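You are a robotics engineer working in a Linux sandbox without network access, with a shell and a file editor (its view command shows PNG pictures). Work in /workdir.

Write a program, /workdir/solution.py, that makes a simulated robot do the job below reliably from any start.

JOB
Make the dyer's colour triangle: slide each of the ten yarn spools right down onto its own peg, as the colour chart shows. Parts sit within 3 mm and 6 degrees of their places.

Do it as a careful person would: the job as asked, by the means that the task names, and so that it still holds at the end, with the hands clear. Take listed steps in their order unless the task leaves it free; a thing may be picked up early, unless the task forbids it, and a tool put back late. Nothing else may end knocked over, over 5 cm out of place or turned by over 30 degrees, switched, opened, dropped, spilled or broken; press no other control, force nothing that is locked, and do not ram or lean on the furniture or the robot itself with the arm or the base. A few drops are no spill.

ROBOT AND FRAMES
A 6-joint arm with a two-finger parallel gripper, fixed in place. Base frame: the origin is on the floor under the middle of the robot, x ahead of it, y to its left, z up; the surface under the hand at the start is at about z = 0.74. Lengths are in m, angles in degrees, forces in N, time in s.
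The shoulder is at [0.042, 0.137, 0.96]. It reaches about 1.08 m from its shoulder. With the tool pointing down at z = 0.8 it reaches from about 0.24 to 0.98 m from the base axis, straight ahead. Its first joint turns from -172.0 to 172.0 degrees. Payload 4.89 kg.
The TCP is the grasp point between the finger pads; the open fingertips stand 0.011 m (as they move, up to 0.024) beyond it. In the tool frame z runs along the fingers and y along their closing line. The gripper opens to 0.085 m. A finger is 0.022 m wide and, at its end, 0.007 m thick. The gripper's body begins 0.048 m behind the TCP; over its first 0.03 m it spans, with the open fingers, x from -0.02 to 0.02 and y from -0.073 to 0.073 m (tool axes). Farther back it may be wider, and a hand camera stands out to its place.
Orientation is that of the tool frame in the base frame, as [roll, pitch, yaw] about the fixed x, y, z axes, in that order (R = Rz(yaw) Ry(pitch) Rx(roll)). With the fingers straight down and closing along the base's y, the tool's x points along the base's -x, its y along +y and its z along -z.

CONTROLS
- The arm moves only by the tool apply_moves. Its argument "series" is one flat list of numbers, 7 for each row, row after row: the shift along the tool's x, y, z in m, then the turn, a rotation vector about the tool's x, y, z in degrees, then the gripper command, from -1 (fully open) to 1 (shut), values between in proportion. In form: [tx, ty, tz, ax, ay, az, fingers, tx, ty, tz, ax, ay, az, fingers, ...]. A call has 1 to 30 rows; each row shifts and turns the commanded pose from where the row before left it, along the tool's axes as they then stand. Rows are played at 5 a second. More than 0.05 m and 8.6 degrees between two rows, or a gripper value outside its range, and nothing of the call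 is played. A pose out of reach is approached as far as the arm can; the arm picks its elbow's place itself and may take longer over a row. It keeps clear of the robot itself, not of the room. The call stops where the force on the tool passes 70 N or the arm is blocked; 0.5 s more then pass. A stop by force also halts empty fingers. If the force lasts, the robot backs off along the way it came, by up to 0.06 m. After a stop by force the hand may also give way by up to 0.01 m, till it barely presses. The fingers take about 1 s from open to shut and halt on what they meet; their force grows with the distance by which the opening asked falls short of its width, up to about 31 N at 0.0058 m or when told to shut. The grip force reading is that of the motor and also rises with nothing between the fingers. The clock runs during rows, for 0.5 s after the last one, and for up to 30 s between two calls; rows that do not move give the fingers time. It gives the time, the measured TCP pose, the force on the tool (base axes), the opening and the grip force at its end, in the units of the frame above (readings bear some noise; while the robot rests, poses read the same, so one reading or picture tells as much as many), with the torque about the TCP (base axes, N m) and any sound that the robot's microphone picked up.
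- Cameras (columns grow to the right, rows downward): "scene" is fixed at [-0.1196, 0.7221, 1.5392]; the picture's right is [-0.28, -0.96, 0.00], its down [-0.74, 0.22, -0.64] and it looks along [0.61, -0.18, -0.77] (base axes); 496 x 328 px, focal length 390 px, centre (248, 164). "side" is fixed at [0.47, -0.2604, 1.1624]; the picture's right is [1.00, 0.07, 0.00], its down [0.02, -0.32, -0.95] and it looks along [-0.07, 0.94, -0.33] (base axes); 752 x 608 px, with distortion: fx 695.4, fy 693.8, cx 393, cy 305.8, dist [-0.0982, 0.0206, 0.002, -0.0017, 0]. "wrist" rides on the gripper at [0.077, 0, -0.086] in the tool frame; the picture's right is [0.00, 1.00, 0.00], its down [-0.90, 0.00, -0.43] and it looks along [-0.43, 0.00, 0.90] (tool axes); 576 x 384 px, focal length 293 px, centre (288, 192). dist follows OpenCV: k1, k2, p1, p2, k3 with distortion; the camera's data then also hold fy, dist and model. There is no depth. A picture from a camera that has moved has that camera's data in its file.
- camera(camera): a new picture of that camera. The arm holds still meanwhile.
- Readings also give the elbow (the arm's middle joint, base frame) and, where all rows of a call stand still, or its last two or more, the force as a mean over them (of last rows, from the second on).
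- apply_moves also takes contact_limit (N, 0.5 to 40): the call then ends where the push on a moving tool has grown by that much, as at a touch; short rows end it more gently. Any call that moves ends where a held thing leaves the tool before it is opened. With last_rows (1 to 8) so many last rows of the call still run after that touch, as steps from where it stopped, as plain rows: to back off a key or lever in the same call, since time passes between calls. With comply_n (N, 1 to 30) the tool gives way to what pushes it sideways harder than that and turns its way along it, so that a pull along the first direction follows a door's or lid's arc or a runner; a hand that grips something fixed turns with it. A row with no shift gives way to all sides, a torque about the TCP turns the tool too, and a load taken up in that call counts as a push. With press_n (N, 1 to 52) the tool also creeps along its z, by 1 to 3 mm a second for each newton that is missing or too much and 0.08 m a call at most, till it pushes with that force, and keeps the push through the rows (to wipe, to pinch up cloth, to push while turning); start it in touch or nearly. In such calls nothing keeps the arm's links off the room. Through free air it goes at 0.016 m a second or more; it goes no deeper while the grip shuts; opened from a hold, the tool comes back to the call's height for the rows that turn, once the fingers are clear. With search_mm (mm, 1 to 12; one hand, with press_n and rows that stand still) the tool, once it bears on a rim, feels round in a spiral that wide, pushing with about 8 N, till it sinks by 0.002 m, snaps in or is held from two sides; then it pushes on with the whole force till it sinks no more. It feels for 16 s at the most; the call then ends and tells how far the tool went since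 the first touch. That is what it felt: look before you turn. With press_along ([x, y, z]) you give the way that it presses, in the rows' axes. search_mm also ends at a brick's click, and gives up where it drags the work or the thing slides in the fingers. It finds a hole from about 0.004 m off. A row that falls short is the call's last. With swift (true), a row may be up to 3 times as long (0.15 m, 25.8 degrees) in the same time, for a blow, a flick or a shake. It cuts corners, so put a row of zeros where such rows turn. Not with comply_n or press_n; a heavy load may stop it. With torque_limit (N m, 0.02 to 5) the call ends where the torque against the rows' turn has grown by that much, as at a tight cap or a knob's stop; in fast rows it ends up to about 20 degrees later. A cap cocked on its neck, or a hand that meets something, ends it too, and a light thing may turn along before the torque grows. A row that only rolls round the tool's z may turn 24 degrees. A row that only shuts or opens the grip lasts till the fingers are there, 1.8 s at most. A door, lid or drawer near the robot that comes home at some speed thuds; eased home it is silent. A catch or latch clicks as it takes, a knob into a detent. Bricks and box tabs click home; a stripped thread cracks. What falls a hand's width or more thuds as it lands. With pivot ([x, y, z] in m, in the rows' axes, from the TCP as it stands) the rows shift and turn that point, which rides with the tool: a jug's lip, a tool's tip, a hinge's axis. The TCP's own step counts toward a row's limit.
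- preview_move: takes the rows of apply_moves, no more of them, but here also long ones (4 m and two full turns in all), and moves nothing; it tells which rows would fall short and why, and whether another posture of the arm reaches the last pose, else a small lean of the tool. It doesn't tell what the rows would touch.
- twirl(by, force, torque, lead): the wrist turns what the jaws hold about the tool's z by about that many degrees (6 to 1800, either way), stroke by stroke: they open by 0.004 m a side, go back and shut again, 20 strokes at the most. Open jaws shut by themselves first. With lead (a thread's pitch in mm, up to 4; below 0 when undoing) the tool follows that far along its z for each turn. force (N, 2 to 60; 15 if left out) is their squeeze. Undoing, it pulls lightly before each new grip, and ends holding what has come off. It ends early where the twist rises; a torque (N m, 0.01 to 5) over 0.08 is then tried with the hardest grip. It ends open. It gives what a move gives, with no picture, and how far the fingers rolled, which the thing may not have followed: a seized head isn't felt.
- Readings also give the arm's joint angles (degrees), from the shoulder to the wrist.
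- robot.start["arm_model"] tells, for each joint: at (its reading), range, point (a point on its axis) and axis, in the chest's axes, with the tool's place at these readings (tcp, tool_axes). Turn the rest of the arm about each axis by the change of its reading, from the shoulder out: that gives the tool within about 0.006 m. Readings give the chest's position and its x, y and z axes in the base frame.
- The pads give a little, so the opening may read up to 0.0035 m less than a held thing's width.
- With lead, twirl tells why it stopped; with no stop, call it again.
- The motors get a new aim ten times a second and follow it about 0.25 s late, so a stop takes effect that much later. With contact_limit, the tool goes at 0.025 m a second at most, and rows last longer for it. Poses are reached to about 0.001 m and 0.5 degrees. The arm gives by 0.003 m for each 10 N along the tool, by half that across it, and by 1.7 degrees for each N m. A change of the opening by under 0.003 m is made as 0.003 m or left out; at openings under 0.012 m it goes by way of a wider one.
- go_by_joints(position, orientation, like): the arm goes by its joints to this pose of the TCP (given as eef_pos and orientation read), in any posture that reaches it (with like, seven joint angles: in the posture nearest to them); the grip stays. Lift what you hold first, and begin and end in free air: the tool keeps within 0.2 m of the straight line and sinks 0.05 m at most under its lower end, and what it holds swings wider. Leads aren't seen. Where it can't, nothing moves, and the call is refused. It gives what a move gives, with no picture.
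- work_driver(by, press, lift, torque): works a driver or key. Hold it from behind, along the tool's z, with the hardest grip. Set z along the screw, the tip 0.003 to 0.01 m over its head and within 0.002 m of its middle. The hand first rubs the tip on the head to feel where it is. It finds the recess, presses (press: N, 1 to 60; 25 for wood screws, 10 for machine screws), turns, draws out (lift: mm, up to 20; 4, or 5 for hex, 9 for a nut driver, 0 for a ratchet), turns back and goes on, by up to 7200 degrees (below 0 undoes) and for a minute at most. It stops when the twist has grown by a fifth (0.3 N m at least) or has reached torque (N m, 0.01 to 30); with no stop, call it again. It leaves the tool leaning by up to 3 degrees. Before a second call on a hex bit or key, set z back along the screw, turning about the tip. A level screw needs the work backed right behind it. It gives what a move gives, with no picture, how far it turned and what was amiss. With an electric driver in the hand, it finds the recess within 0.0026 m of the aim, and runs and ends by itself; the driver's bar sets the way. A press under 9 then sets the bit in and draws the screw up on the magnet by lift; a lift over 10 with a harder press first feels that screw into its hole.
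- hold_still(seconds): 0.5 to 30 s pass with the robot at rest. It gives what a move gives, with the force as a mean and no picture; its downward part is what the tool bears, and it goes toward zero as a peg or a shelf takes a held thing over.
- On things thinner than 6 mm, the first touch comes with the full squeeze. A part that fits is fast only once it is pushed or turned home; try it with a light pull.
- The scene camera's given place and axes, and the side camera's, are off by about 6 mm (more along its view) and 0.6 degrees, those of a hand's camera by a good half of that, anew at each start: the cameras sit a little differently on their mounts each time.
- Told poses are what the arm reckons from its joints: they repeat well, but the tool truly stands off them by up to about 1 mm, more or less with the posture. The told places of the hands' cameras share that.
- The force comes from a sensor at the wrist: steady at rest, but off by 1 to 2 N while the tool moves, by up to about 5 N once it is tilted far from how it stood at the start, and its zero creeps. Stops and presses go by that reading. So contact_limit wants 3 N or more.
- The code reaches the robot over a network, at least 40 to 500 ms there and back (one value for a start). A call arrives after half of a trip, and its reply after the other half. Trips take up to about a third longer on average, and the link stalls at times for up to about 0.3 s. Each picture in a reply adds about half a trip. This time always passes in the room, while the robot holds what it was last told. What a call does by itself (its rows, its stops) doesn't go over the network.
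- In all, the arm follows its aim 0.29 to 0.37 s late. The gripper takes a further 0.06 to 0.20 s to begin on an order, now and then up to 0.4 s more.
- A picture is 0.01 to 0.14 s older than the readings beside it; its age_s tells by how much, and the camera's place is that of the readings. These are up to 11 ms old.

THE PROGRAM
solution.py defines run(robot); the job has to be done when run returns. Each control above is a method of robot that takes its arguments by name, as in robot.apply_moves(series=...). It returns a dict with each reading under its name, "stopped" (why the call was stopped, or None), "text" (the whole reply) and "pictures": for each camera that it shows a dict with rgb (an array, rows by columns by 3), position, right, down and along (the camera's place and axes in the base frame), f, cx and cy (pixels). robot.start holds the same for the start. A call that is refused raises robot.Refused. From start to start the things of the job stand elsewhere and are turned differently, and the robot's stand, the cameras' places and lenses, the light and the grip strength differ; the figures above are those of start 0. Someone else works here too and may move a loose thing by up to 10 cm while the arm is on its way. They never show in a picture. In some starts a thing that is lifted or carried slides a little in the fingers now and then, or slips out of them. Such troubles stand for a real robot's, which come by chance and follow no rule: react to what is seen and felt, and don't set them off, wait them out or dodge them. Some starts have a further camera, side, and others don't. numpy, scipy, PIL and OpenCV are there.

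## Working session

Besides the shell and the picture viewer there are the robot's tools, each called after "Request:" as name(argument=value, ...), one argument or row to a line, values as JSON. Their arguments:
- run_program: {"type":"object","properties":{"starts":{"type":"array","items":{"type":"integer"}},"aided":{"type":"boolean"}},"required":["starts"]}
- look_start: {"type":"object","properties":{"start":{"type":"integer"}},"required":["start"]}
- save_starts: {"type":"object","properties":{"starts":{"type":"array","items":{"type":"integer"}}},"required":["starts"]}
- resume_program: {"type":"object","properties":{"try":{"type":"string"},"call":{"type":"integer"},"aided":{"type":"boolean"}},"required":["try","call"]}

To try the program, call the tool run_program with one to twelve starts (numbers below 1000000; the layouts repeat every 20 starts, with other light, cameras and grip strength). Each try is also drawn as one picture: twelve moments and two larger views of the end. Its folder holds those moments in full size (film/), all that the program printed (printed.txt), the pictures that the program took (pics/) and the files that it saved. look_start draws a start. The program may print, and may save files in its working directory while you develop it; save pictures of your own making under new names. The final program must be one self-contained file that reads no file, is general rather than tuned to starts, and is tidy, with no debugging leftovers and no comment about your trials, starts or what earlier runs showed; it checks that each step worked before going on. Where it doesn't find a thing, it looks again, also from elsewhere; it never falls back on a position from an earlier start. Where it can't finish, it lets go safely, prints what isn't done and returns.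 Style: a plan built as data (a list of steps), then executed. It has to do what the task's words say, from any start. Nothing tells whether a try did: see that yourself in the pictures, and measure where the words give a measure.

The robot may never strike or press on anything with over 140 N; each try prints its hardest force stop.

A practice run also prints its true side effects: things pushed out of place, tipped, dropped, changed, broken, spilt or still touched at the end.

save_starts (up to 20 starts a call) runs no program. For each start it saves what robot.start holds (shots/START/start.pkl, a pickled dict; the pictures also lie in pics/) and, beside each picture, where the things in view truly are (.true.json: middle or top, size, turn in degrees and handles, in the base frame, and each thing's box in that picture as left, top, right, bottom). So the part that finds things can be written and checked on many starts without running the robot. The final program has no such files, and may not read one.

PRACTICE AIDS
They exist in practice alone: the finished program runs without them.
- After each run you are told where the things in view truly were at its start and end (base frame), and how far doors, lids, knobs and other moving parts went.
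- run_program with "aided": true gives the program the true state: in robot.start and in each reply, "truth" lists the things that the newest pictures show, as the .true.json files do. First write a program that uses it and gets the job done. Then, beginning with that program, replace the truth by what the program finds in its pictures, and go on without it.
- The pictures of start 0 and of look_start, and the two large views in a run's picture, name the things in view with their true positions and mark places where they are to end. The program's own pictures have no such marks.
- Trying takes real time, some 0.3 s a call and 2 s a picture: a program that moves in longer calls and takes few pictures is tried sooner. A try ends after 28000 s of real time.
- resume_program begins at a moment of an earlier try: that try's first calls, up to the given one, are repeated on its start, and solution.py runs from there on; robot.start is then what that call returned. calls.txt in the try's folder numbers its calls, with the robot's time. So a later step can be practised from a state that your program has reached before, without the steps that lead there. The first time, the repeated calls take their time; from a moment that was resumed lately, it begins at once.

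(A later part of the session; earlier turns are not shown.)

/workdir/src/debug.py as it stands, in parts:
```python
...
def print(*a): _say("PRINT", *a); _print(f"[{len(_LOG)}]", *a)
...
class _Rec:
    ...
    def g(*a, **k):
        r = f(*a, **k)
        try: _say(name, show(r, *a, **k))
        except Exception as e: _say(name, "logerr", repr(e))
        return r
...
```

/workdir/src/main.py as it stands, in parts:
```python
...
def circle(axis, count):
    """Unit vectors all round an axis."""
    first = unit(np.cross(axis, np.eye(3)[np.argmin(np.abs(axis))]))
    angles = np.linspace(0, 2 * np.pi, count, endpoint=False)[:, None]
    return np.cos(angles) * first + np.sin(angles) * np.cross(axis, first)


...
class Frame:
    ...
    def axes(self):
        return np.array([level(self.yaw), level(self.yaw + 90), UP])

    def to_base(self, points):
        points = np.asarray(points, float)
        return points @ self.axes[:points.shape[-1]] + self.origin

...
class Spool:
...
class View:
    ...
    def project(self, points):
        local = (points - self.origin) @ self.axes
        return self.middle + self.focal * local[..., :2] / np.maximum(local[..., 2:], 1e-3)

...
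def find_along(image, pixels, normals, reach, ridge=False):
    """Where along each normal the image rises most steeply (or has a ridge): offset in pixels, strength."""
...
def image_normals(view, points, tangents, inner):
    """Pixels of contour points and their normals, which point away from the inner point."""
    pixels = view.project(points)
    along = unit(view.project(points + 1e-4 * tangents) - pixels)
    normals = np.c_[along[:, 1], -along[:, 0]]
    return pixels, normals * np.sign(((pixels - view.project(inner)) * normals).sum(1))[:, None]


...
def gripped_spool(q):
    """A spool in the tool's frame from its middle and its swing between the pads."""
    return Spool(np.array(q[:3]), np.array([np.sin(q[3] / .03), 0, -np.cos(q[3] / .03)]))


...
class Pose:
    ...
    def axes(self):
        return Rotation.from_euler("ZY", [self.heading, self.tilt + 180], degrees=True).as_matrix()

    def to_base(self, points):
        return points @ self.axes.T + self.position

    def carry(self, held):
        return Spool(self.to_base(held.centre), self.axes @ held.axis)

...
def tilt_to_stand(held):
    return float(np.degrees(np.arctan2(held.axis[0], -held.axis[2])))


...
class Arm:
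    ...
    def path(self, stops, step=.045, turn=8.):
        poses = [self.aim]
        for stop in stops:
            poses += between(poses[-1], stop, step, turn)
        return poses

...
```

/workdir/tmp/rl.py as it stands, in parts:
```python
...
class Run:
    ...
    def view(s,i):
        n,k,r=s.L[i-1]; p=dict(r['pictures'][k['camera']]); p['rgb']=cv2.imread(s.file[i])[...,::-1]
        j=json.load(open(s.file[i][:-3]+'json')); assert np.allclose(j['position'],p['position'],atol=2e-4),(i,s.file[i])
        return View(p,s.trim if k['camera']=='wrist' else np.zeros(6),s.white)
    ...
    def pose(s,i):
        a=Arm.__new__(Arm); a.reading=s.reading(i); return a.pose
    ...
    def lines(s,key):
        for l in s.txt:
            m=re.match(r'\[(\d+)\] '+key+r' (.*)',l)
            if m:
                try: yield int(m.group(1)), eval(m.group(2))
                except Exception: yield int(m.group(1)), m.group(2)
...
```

View /workdir/tmp/o.png

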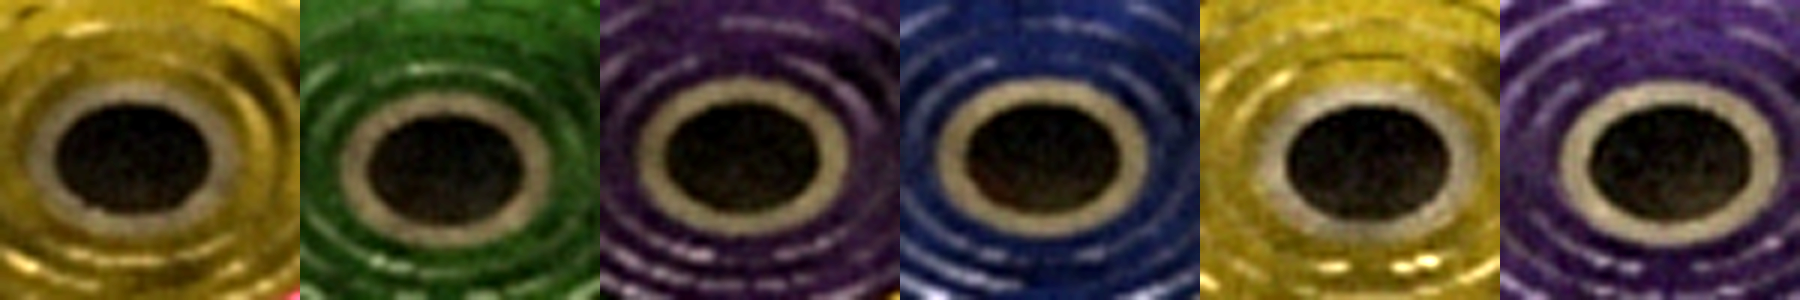

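```bash
cd /workdir; for r in "453 497" "1402 1446" "1534 1560"; do set -- $r; awk -F'[][]' -v a=$1 -v b=$2 '$2>=a && $2<=b' runs/007_start0/log.txt | grep -v -e fit_gripped -e preview| cut -c1-170; echo; done
```

```text
[453] take ('blue', ([-0.2, 0.0, 12.1], -0.1), 0.0328, 451.5)
[456] measure_held (True, ([-2.3, -0.5, 14.3], -0.9), 'true', ([0.3, -0.3, 11.3], 0))
[456] fit_board ([485.7, 575.7, 766.3], (314.84), 0.69)
[459] fit_board ([485.6, 575.5, 766.2], (314.84), 0.86)
[459] find_chart (2.5, [430.6, 510.5, 739.2], 320)
[459] survey ['blue']
[462] fit_outlines (1, ([531.4, 484.4, 852.8], [0.03, 0.03, 1.0]), 0.94)
[462] measure_held (True, ([-2.1, -0.3, 8.5], -0.4), 'true', ([1.1, 0.4, 5.4], 1))
[462] fit_board ([485.5, 575.8, 766.3], (314.88), 0.75)
[464] measure_held (True, ([-2.6, -0.6, 9.4], -0.6), 'true', ([0.5, -0.1, 6.4], 0))
[464] fit_board ([485.7, 575.7, 766.3], (314.86), 0.55)
[468] measure_held (True, ([-2.7, -0.6, 9.5], -0.6), 'true', ([0.7, -0.2, 6.8], 1))
[468] fit_board ([485.5, 575.5, 766.2], (314.96), 0.69)
[471] fit_board ([484.9, 575.6, 766.2], (314.97), 0.86)
[471] find_chart (2.5, [429.9, 510.6, 739.2], 320)
[471] survey ['blue']
[474] measure_held (True, ([-2.2, -0.7, 8.9], -0.1), 'true', ([-0.1, -0.1, 6.3], 1))
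[474] fit_board ([485.2, 575.6, 766.2], (315.04), 0.72)
[476] measure_held (True, ([-2.3, -0.5, 9.0], -0.6), 'true', ([0.6, -0.0, 6.3], 1))
[476] fit_board ([485.6, 575.7, 766.2], (314.81), 0.55)
[480] measure_held (True, ([-2.7, -0.7, 9.4], -0.4), 'true', ([0.4, 0.5, 6.7], 1))
[480] fit_board ([485.6, 575.7, 766.2], (314.96), 0.79)
[482] measure_held (True, ([-2.2, -0.3, 9.2], -0.6), 'true', ([0.8, 0.0, 6.7], 1))
[482] fit_board ([485.6, 575.8, 766.2], (314.77), 0.55)
[488] set_down ([606.1, 440.5, 841.6], -1)
[494] crossing ([607.0, 440.8, 794.0], 0.2)
[494] approach logerr KeyError('tilt')
[497] take ('blue', ([0.3, -0.0, 12.1], 0.1), 0.0324, 497.8)

[1402] take ('blue', ([0.1, -0.0, 11.7], -0.0), 0.0324, 1234.1)
[1405] measure_held (True, ([-2.0, -0.5, 14.6], -1.0), 'true', ([1.3, -0.1, 11.6], 0))
[1405] fit_board ([485.5, 575.7, 766.3], (314.85), 0.68)
[1408] fit_board ([485.8, 575.4, 766.3], (314.84), 0.85)
[1408] find_chart (2.5, [430.8, 510.4, 739.3], 320)
[1408] survey ['blue']
[1411] measure_held (True, ([-2.2, -0.5, 14.4], -1.0), 'true', ([0.9, 0.3, 11.6], 1))
[1411] fit_board ([485.8, 576.0, 766.3], (314.86), 0.75)
[1413] measure_held (True, ([-2.3, -0.3, 14.5], -1.3), 'true', ([0.7, -0.2, 11.0], 1))
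[1413] fit_board ([485.6, 575.8, 766.3], (314.88), 0.6)
[1417] measure_held (True, ([-2.2, -0.5, 14.8], -1.2), 'true', ([1.3, -0.0, 11.0], 1))
[1417] fit_board ([485.7, 575.7, 766.3], (314.8), 0.76)
[1419] measure_held (True, ([-2.2, -0.5, 14.7], -1.6), 'true', ([1.3, -0.1, 10.9], 1))
[1419] fit_board ([485.7, 575.6, 766.3], (314.74), 0.6)
[1423] fit_outlines (1, ([529.5, 483.6, 855.7], [0.02, 0.02, 1.0]), 0.92)
[1423] measure_held (True, ([-1.3, -0.4, 7.2], -0.3), 'true', ([1.7, 0.4, 4.0], 2))
[1423] fit_board ([485.5, 575.6, 766.3], (314.86), 0.76)
[1425] measure_held (True, ([-1.8, -0.4, 7.2], -0.7), 'true', ([1.1, -0.1, 4.6], 1))
[1425] fit_board ([485.6, 575.7, 766.3], (314.76), 0.55)
[1429] measure_held (True, ([-1.6, -0.6, 7.1], -0.4), 'true', ([1.2, -0.3, 4.4], 1))
[1429] fit_board ([485.2, 575.5, 766.3], (315.01), 0.73)
[1431] measure_held (True, ([-1.3, -0.6, 7.2], -0.4), 'true', ([1.6, -0.2, 4.8], 1))
[1431] fit_board ([485.7, 575.6, 766.3], (314.75), 0.7)
[1437] set_down ([606.5, 441.3, 839.3], 0)
[1443] crossing ([606.8, 441.0, 793.6], 0.1)
[1443] approach logerr KeyError('tilt')
[1446] take ('blue', ([0.5, 0.0, 11.9], -0.0), 0.0324, 1274.5)

[1534] take ('blue', ([0.3, -0.0, 12.1], 0.1), 0.0324, 1351.3)
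[1537] measure_held (True, ([-2.3, -0.7, 15.1], -1.3), 'true', ([1.2, -0.4, 11.5], 0))
[1537] fit_board ([485.5, 575.7, 766.3], (314.84), 0.71)
[1539] measure_held (True, ([-2.5, -0.7, 14.6], -1.2), 'true', ([0.6, -0.3, 11.0], 1))
[1539] fit_board ([485.9, 575.8, 766.3], (314.8), 0.6)
[1543] measure_held (True, ([-2.9, -1.0, 15.0], -1.3), 'true', ([1.0, -0.4, 11.1], 2))
[1543] fit_board ([485.9, 575.8, 766.3], (314.78), 0.79)
[1545] measure_held (True, ([-1.9, -0.4, 14.6], -1.0), 'true', ([1.4, 0.1, 11.2], 2))
[1545] fit_board ([485.9, 575.5, 766.3], (314.7), 0.6)
[1549] fit_outlines (1, ([531.2, 484.8, 851.8], [0.03, 0.02, 1.0]), 0.92)
[1549] measure_held (True, ([-2.2, -0.7, 10.1], -0.8), 'true', ([0.3, -0.0, 7.5], 1))
[1549] fit_board ([485.8, 575.5, 766.4], (314.86), 0.73)
[1551] measure_held (True, ([-1.8, -0.5, 10.2], -0.7), 'true', ([0.6, -0.2, 7.8], 1))
[1551] fit_board ([485.9, 575.8, 766.4], (314.71), 0.65)
[1555] measure_held (True, ([-1.9, -0.2, 10.4], -0.8), 'true', ([0.8, 0.8, 7.7], 1))
[1555] fit_board ([485.4, 575.6, 766.4], (314.82), 0.76)
[1557] measure_held (True, ([-2.2, -0.4, 10.3], -1.1), 'true', ([0.9, 0.5, 7.6], 1))
[1557] fit_board ([485.5, 575.6, 766.4], (314.82), 0.55)
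```

```bash
cd /workdir; cat > tmp/h2.py <<'E'
import sys; sys.path.insert(0,'/workdir/tmp')
from rl import *
data=[]
for d,last,extra in (('runs/007_start0',400,(462,464,1423,1425,1549,1551)),('runs/007_start3',262,(931,933))):
    R=Run(d); takes=list(R.lines('take'))
    for i,t in R.lines('measure_held'):
        if i>last and i not in extra: continue
        j,tk=[x for x in takes if x[0]<i][-1]
        if t is None or not isinstance(t,(tuple,list)): continue
        data.append((d[-1],i,tk[0]+('*' if i in extra else ''),R.view(i),R.pose(i),np.array(tk[1][0])/1000,t[3]))
def fit2(view,pose,held,BR,ER,w=150):
    q = first = np.r_[held.centre, .03 * np.arctan2(held.axis[0], -held.axis[2])]
    grey=view.rgb.mean(2)
    for reach in (4, 3, 2):
        spool = pose.carry(gripped_spool(q))
        rnd=circle(spool.axis,32)
        bore=spool.top+rnd*BR
        px,nm=image_normals(view,bore,np.cross(spool.axis,rnd),spool.top)
        off,contrast=find_along(view.pale,px,nm,reach)
        core_found=px+off[:,None]*nm
        rim_round = circle(spool.axis, 60)
        rim_round = rim_round[rim_round @ pose.axes[:, 0] > .6]
        rim = spool.foot + rim_round * ER
        pixels, rim_normals = image_normals(view, rim, np.cross(spool.axis, rim_round), spool.centre)
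        offset, slope = find_along(view.pale, pixels, rim_normals, reach + 1)
        rim_found, sharp = pixels + offset[:, None] * rim_normals, slope > 12
        local = (np.vstack([bore, rim[sharp]]) - pose.position) @ pose.axes
        found, normals = np.vstack([core_found, rim_found[sharp]]), np.vstack([nm, rim_normals[sharp]])
        def errors(new, old=q):
            turn = Rotation.from_rotvec([0, (old[3] - new[3]) / .03, 0])
            points = pose.to_base(turn.apply(local - old[:3]) + new[:3])
            return np.r_[((found - view.project(points)) * normals).sum(1), (new - first) * w]
        q = least_squares(errors, q, x_scale=.001, loss="soft_l1", f_scale=.5).x
        e=errors(q)[:-4]
    return gripped_spool(q), np.std(e[:32]), np.std(e[32:]), sharp.sum(), np.median(contrast)
if __name__=='__main__':
  for cr,er in ((.0044,.0148),(.0045,.015),):
    out={}
    for s,i,c,v,p,h,t in data:
        tr=np.array(t[0])/1000
        g,*ok=fit2(v,p,Spool(tr*[1,0,1],np.array([0,0,-1.])),cr,er,50)
        out.setdefault((s,c),[]).append(np.r_[(g.centre-tr)*1000,tilt_to_stand(g),(g.foot-tr)[0]*1000,ok])
    print(cr,er)
    for k,v in out.items(): print('  ',k,len(v),np.round(np.mean(v,0),1).tolist(),np.round(np.std(v,0),1)[:5])
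E
python3 tmp/h2.py
```

```text
0.0044 0.0148
   ('0', 'yellow') 5 [0.1, -0.4, 0.6, -2.0, 0.9, 0.2, 1.1, 10.4, 15.2] [0.7 0.3 0.4 0.5 0.9]
   ('0', 'gold') 4 [-0.6, -0.2, 0.9, -1.4, 0.0, 0.2, 0.5, 16.2, 15.2] [0.3 0.2 0.5 0.  0.3]
   ('0', 'green') 4 [-0.6, -0.5, 0.8, -1.4, -0.0, 0.1, 0.5, 15.5, 15.1] [0.3 0.2 0.2 0.1 0.3]
   ('0', 'brown') 4 [-0.7, 0.0, 1.2, -1.4, -0.2, 0.2, 0.8, 17.5, 16.2] [0.3 0.1 0.2 0.1 0.3]
   ('0', 'teal') 4 [-0.9, 0.0, 1.4, -1.3, -0.3, 0.1, 0.8, 18.0, 17.1] [0.  0.3 0.4 0.1 0. ]
   ('0', 'red') 3 [-0.4, -0.6, 0.6, -1.5, 0.2, 0.1, 0.7, 16.0, 14.1] [0.3 0.4 0.2 0.2 0.3]
   ('0', 'pink') 4 [-0.9, -0.3, 1.1, -1.2, -0.5, 0.2, 0.7, 16.5, 15.7] [0.2 0.2 0.2 0.  0.2]
   ('0', 'purple') 4 [-0.8, -0.5, 1.0, -1.2, -0.3, 0.2, 0.7, 17.0, 15.4] [0.2 0.2 0.3 0.1 0.2]
   ('0', 'blue') 9 [-0.8, -0.3, 1.1, -1.2, -0.4, 0.1, 0.7, 14.2, 17.3] [0.2 0.4 0.2 0.2 0.2]
   ('0', 'blue*') 6 [-0.6, -0.5, 0.8, -0.7, -0.3, 0.2, 0.6, 13.0, 15.6] [0.3 0.2 0.3 0.2 0.4]
   ('3', 'yellow') 4 [0.2, 0.9, 1.3, -1.5, 0.8, 0.1, 1.3, 13.0, 22.9] [0.6 0.4 0.3 0.6 0.8]
   ('3', 'green') 4 [0.3, 1.0, 1.5, -1.4, 0.9, 0.2, 0.7, 17.0, 23.1] [0.3 0.3 0.  0.1 0.3]
   ('3', 'orange') 4 [-0.3, 1.2, 1.0, -1.2, 0.2, 0.2, 0.8, 16.2, 21.0] [0.4 0.3 0.2 0.1 0.4]
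   ('3', 'teal') 4 [-0.4, 0.8, 1.7, -1.2, 0.1, 0.2, 1.0, 18.0, 23.0] [0.3 0.3 0.1 0.  0.3]
   ('3', 'brown') 4 [0.1, 0.9, 0.7, -1.2, 0.6, 0.2, 0.5, 17.8, 20.9] [0.2 0.3 0.1 0.  0.2]
   ('3', 'red') 4 [-0.3, 0.7, 0.8, -1.2, 0.2, 0.2, 0.9, 16.5, 19.1] [0.4 0.3 0.3 0.1 0.4]
   ('3', 'blue') 2 [-0.0, 1.2, 1.1, -1.5, 0.6, 0.1, 1.0, 15.5, 23.0] [0.6 0.1 0.3 0.2 0.7]
   ('3', 'pink') 4 [0.2, 0.9, 1.0, -1.0, 0.6, 0.1, 0.6, 16.8, 20.2] [0.3 0.3 0.4 0.1 0.3]
   ('3', 'purple') 10 [-0.1, 1.1, 0.9, -1.5, 0.4, 0.1, 0.7, 17.8, 23.1] [0.3 0.3 0.3 0.1 0.3]
   ('3', 'gold*') 2 [-0.2, 0.8, 1.2, -1.4, 0.4, 0.1, 0.5, 16.5, 20.4] [0.1 0.3 0.1 0.1 0.1]
0.0045 0.015
   ('0', 'yellow') 5 [-0.9, -0.4, 1.7, -2.6, 0.2, 0.2, 1.1, 10.6, 15.3] [0.7 0.3 0.4 0.5 0.9]
   ('0', 'gold') 4 [-1.5, -0.2, 2.0, -2.1, -0.7, 0.2, 0.5, 16.2, 15.3] [0.3 0.2 0.5 0.  0.3]
   ('0', 'green') 4 [-1.6, -0.5, 2.0, -2.1, -0.7, 0.2, 0.5, 15.2, 15.1] [0.3 0.2 0.2 0.1 0.3]
   ('0', 'brown') 4 [-1.7, 0.0, 2.3, -2.1, -0.9, 0.2, 0.8, 17.5, 16.2] [0.3 0.1 0.2 0.1 0.3]
   ('0', 'teal') 4 [-1.8, 0.0, 2.6, -1.9, -1.1, 0.2, 0.8, 18.0, 17.3] [0.  0.4 0.4 0.1 0. ]
   ('0', 'red') 3 [-1.4, -0.7, 1.7, -2.1, -0.5, 0.2, 0.7, 16.0, 14.1] [0.3 0.4 0.2 0.2 0.3]
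   ('0', 'pink') 4 [-1.9, -0.3, 2.2, -1.8, -1.2, 0.2, 0.6, 16.5, 15.5] [0.2 0.2 0.2 0.  0.2]
   ('0', 'purple') 4 [-1.7, -0.5, 2.2, -1.8, -1.0, 0.2, 0.6, 17.0, 15.5] [0.2 0.2 0.3 0.1 0.2]
   ('0', 'blue') 9 [-1.8, -0.3, 2.2, -1.8, -1.1, 0.2, 0.7, 14.1, 17.3] [0.2 0.4 0.2 0.2 0.2]
   ('0', 'blue*') 6 [-1.5, -0.5, 1.8, -1.4, -1.0, 0.2, 0.6, 13.3, 15.7] [0.3 0.2 0.3 0.2 0.3]
   ('3', 'yellow') 4 [-0.7, 0.9, 2.4, -2.1, 0.1, 0.1, 1.5, 13.0, 23.2] [0.5 0.4 0.3 0.5 0.7]
   ('3', 'green') 4 [-0.6, 1.1, 2.5, -2.1, 0.2, 0.2, 0.7, 17.0, 23.2] [0.3 0.3 0.  0.1 0.3]
   ('3', 'orange') 4 [-1.2, 1.2, 2.1, -1.8, -0.5, 0.2, 0.8, 16.5, 21.0] [0.4 0.3 0.2 0.1 0.4]
   ('3', 'teal') 4 [-1.3, 0.8, 2.8, -1.8, -0.6, 0.2, 1.0, 18.0, 22.8] [0.3 0.3 0.1 0.  0.3]
   ('3', 'brown') 4 [-0.8, 0.9, 1.8, -1.8, -0.1, 0.2, 0.5, 17.2, 21.1] [0.2 0.3 0.1 0.  0.2]
   ('3', 'red') 4 [-1.2, 0.7, 1.9, -1.8, -0.5, 0.2, 0.9, 16.5, 19.4] [0.4 0.3 0.3 0.1 0.4]
   ('3', 'blue') 2 [-0.9, 1.2, 2.2, -2.1, -0.1, 0.2, 1.0, 15.5, 23.7] [0.6 0.1 0.3 0.2 0.7]
   ('3', 'pink') 4 [-0.8, 0.9, 2.1, -1.6, -0.1, 0.2, 0.6, 16.8, 20.0] [0.4 0.3 0.4 0.1 0.3]
   ('3', 'purple') 10 [-1.1, 1.2, 2.0, -2.1, -0.2, 0.2, 0.7, 17.8, 23.2] [0.3 0.3 0.3 0.1 0.3]
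   ('3', 'gold*') 2 [-1.1, 0.9, 2.3, -2.0, -0.3, 0.2, 0.5, 16.5, 20.7] [0.1 0.3 0.1 0.1 0.1]
```

```bash
cd /workdir; grep -n -e inspect -e "PRINT" runs/007_start0/log.txt | head -12 | cut -c1-260; grep -n -e inspect runs/007_start3/log.txt | head -3| cut -c1-260; awk -F'[][]' '$2>=655 && $2<=690' runs/007_start3/log.txt | cut -c1-200 | grep -v preview; python3 - <<'E'
import sys; sys.path.insert(0,'/workdir/tmp')
from rl import *
R=Run('runs/007_start0')
ins=[i for i,t in R.lines('inspect')][0]
cams=[c for c in sorted(R.file) if c<=ins][-4:]
print(ins,cams)
R3=Run('runs/007_start3')
ims=[cv2.imread(R.file[i]) for i in [368,370]+cams[1:]]+[cv2.imread(R3.file[231])]
cv2.imwrite('tmp/o.png',np.vstack([np.hstack(ims[:3]),np.hstack(ims[3:])]))
E
```

```text
15:[31] PRINT place yellow: the fingers missed the yellow spool
44:[73] PRINT place gold: the gold spool left the fingers
107:[157] PRINT place orange: no clear way there
131:[180] PRINT place orange: no clear way there
155:[203] PRINT place orange: no clear way there
179:[226] PRINT place orange: no clear way there
230:[298] PRINT place red: the red spool left the fingers
443:[576] PRINT place blue: the blue spool does not go onto its peg
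617:[799] PRINT place blue: the blue spool does not go onto its peg
791:[1022] PRINT place blue: the blue spool does not go onto its peg
965:[1245] PRINT place blue: the blue spool does not go onto its peg
972:[1257] inspect (['yellow', 'orange', 'blue'], {'ora': 245.1, 'yel': 0.5, 'gol': 0.6, 'gre': 0.4, 'bro': 0.4, 'tea': 0.4, 'red': 0.2, 'pin': 0.4, 'pur': 0.5, 'blu': 99.1})
705:[957] inspect (['yellow', 'purple'], {'yel': 0.5, 'gre': 0.8, 'ora': 0.8, 'tea': 0.7, 'bro': 0.7, 'red': 0.7, 'blu': 0.5, 'pin': 0.7, 'pur': 157.0, 'gol': 0.8})
1406:[1861] inspect (['yellow', 'purple'], {'yel': 0.3, 'gre': 0.7, 'ora': 0.8, 'tea': 0.7, 'bro': 0.7, 'red': 0.7, 'blu': 0.5, 'pin': 0.7, 'gol': 0.7, 'pur': 156.0})
2107:[2765] inspect (['yellow', 'purple'], {'yel': 0.3, 'gre': 0.6, 'ora': 0.8, 'tea': 0.8, 'bro': 0.7, 'red': 0.8, 'blu': 0.4, 'pin': 0.6, 'gol': 0.6, 'pur': 156.4})
[656] fit_gripped (([-3.2, 1.0, 14.8], -2.0), True)
[656] measure_held (True, ([-3.2, 1.0, 14.8], -2.0), 'true', ([0.1, 0.1, 10.4], 1))
[656] fit_board ([599.2, 15.8, 766.0], (269.68), 0.5)
[662] set_down ([586.9, -164.9, 846.0], -2)
[662] PRINT place purple: the purple spool does not go onto its peg
[665] fit_board ([598.7, 15.7, 766.0], (269.8), 1.0)
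[665] find_chart (8.2, [788.7, 15.7, 739.0], 270)
[665] fit_outlines (1, ([542.4, 391.7, 755.8], [0.04, 1.0, 0.0]), 0.69)
[665] survey []
[671] crossing ([588.2, -164.6, 794.2], 0.1)
[671] approach ('purple', (([588.3, -164.6, 771.0], [0.0, 0.0, 1.0]), 0, 0), 'true', ([0.588, -0.166, 0.772], 0, 56.0))
[676] PRINT place purple: the fingers missed the purple spool
[679] fit_board ([598.4, 15.8, 765.9], (269.77), 1.0)
[679] find_chart (8.3, [788.4, 15.8, 738.9], 270)
[679] fit_outlines (1, ([541.7, 392.5, 755.7], [0.05, 1.0, 0.0]), 0.71)
[679] survey []
[685] crossing ([579.1, -241.0, 793.8], 0.2)
[685] approach ('purple', (([579.1, -241.0, 770.9], [0.0, 0.0, 1.0]), 0, 0), 'true', ([0.579, -0.242, 0.772], 0, 17.0))
[688] take ('purple', ([0.3, -0.0, 12.0], -0.1), 0.0328, 767.7)
1257 [1248, 1251, 1254, 1257]
```

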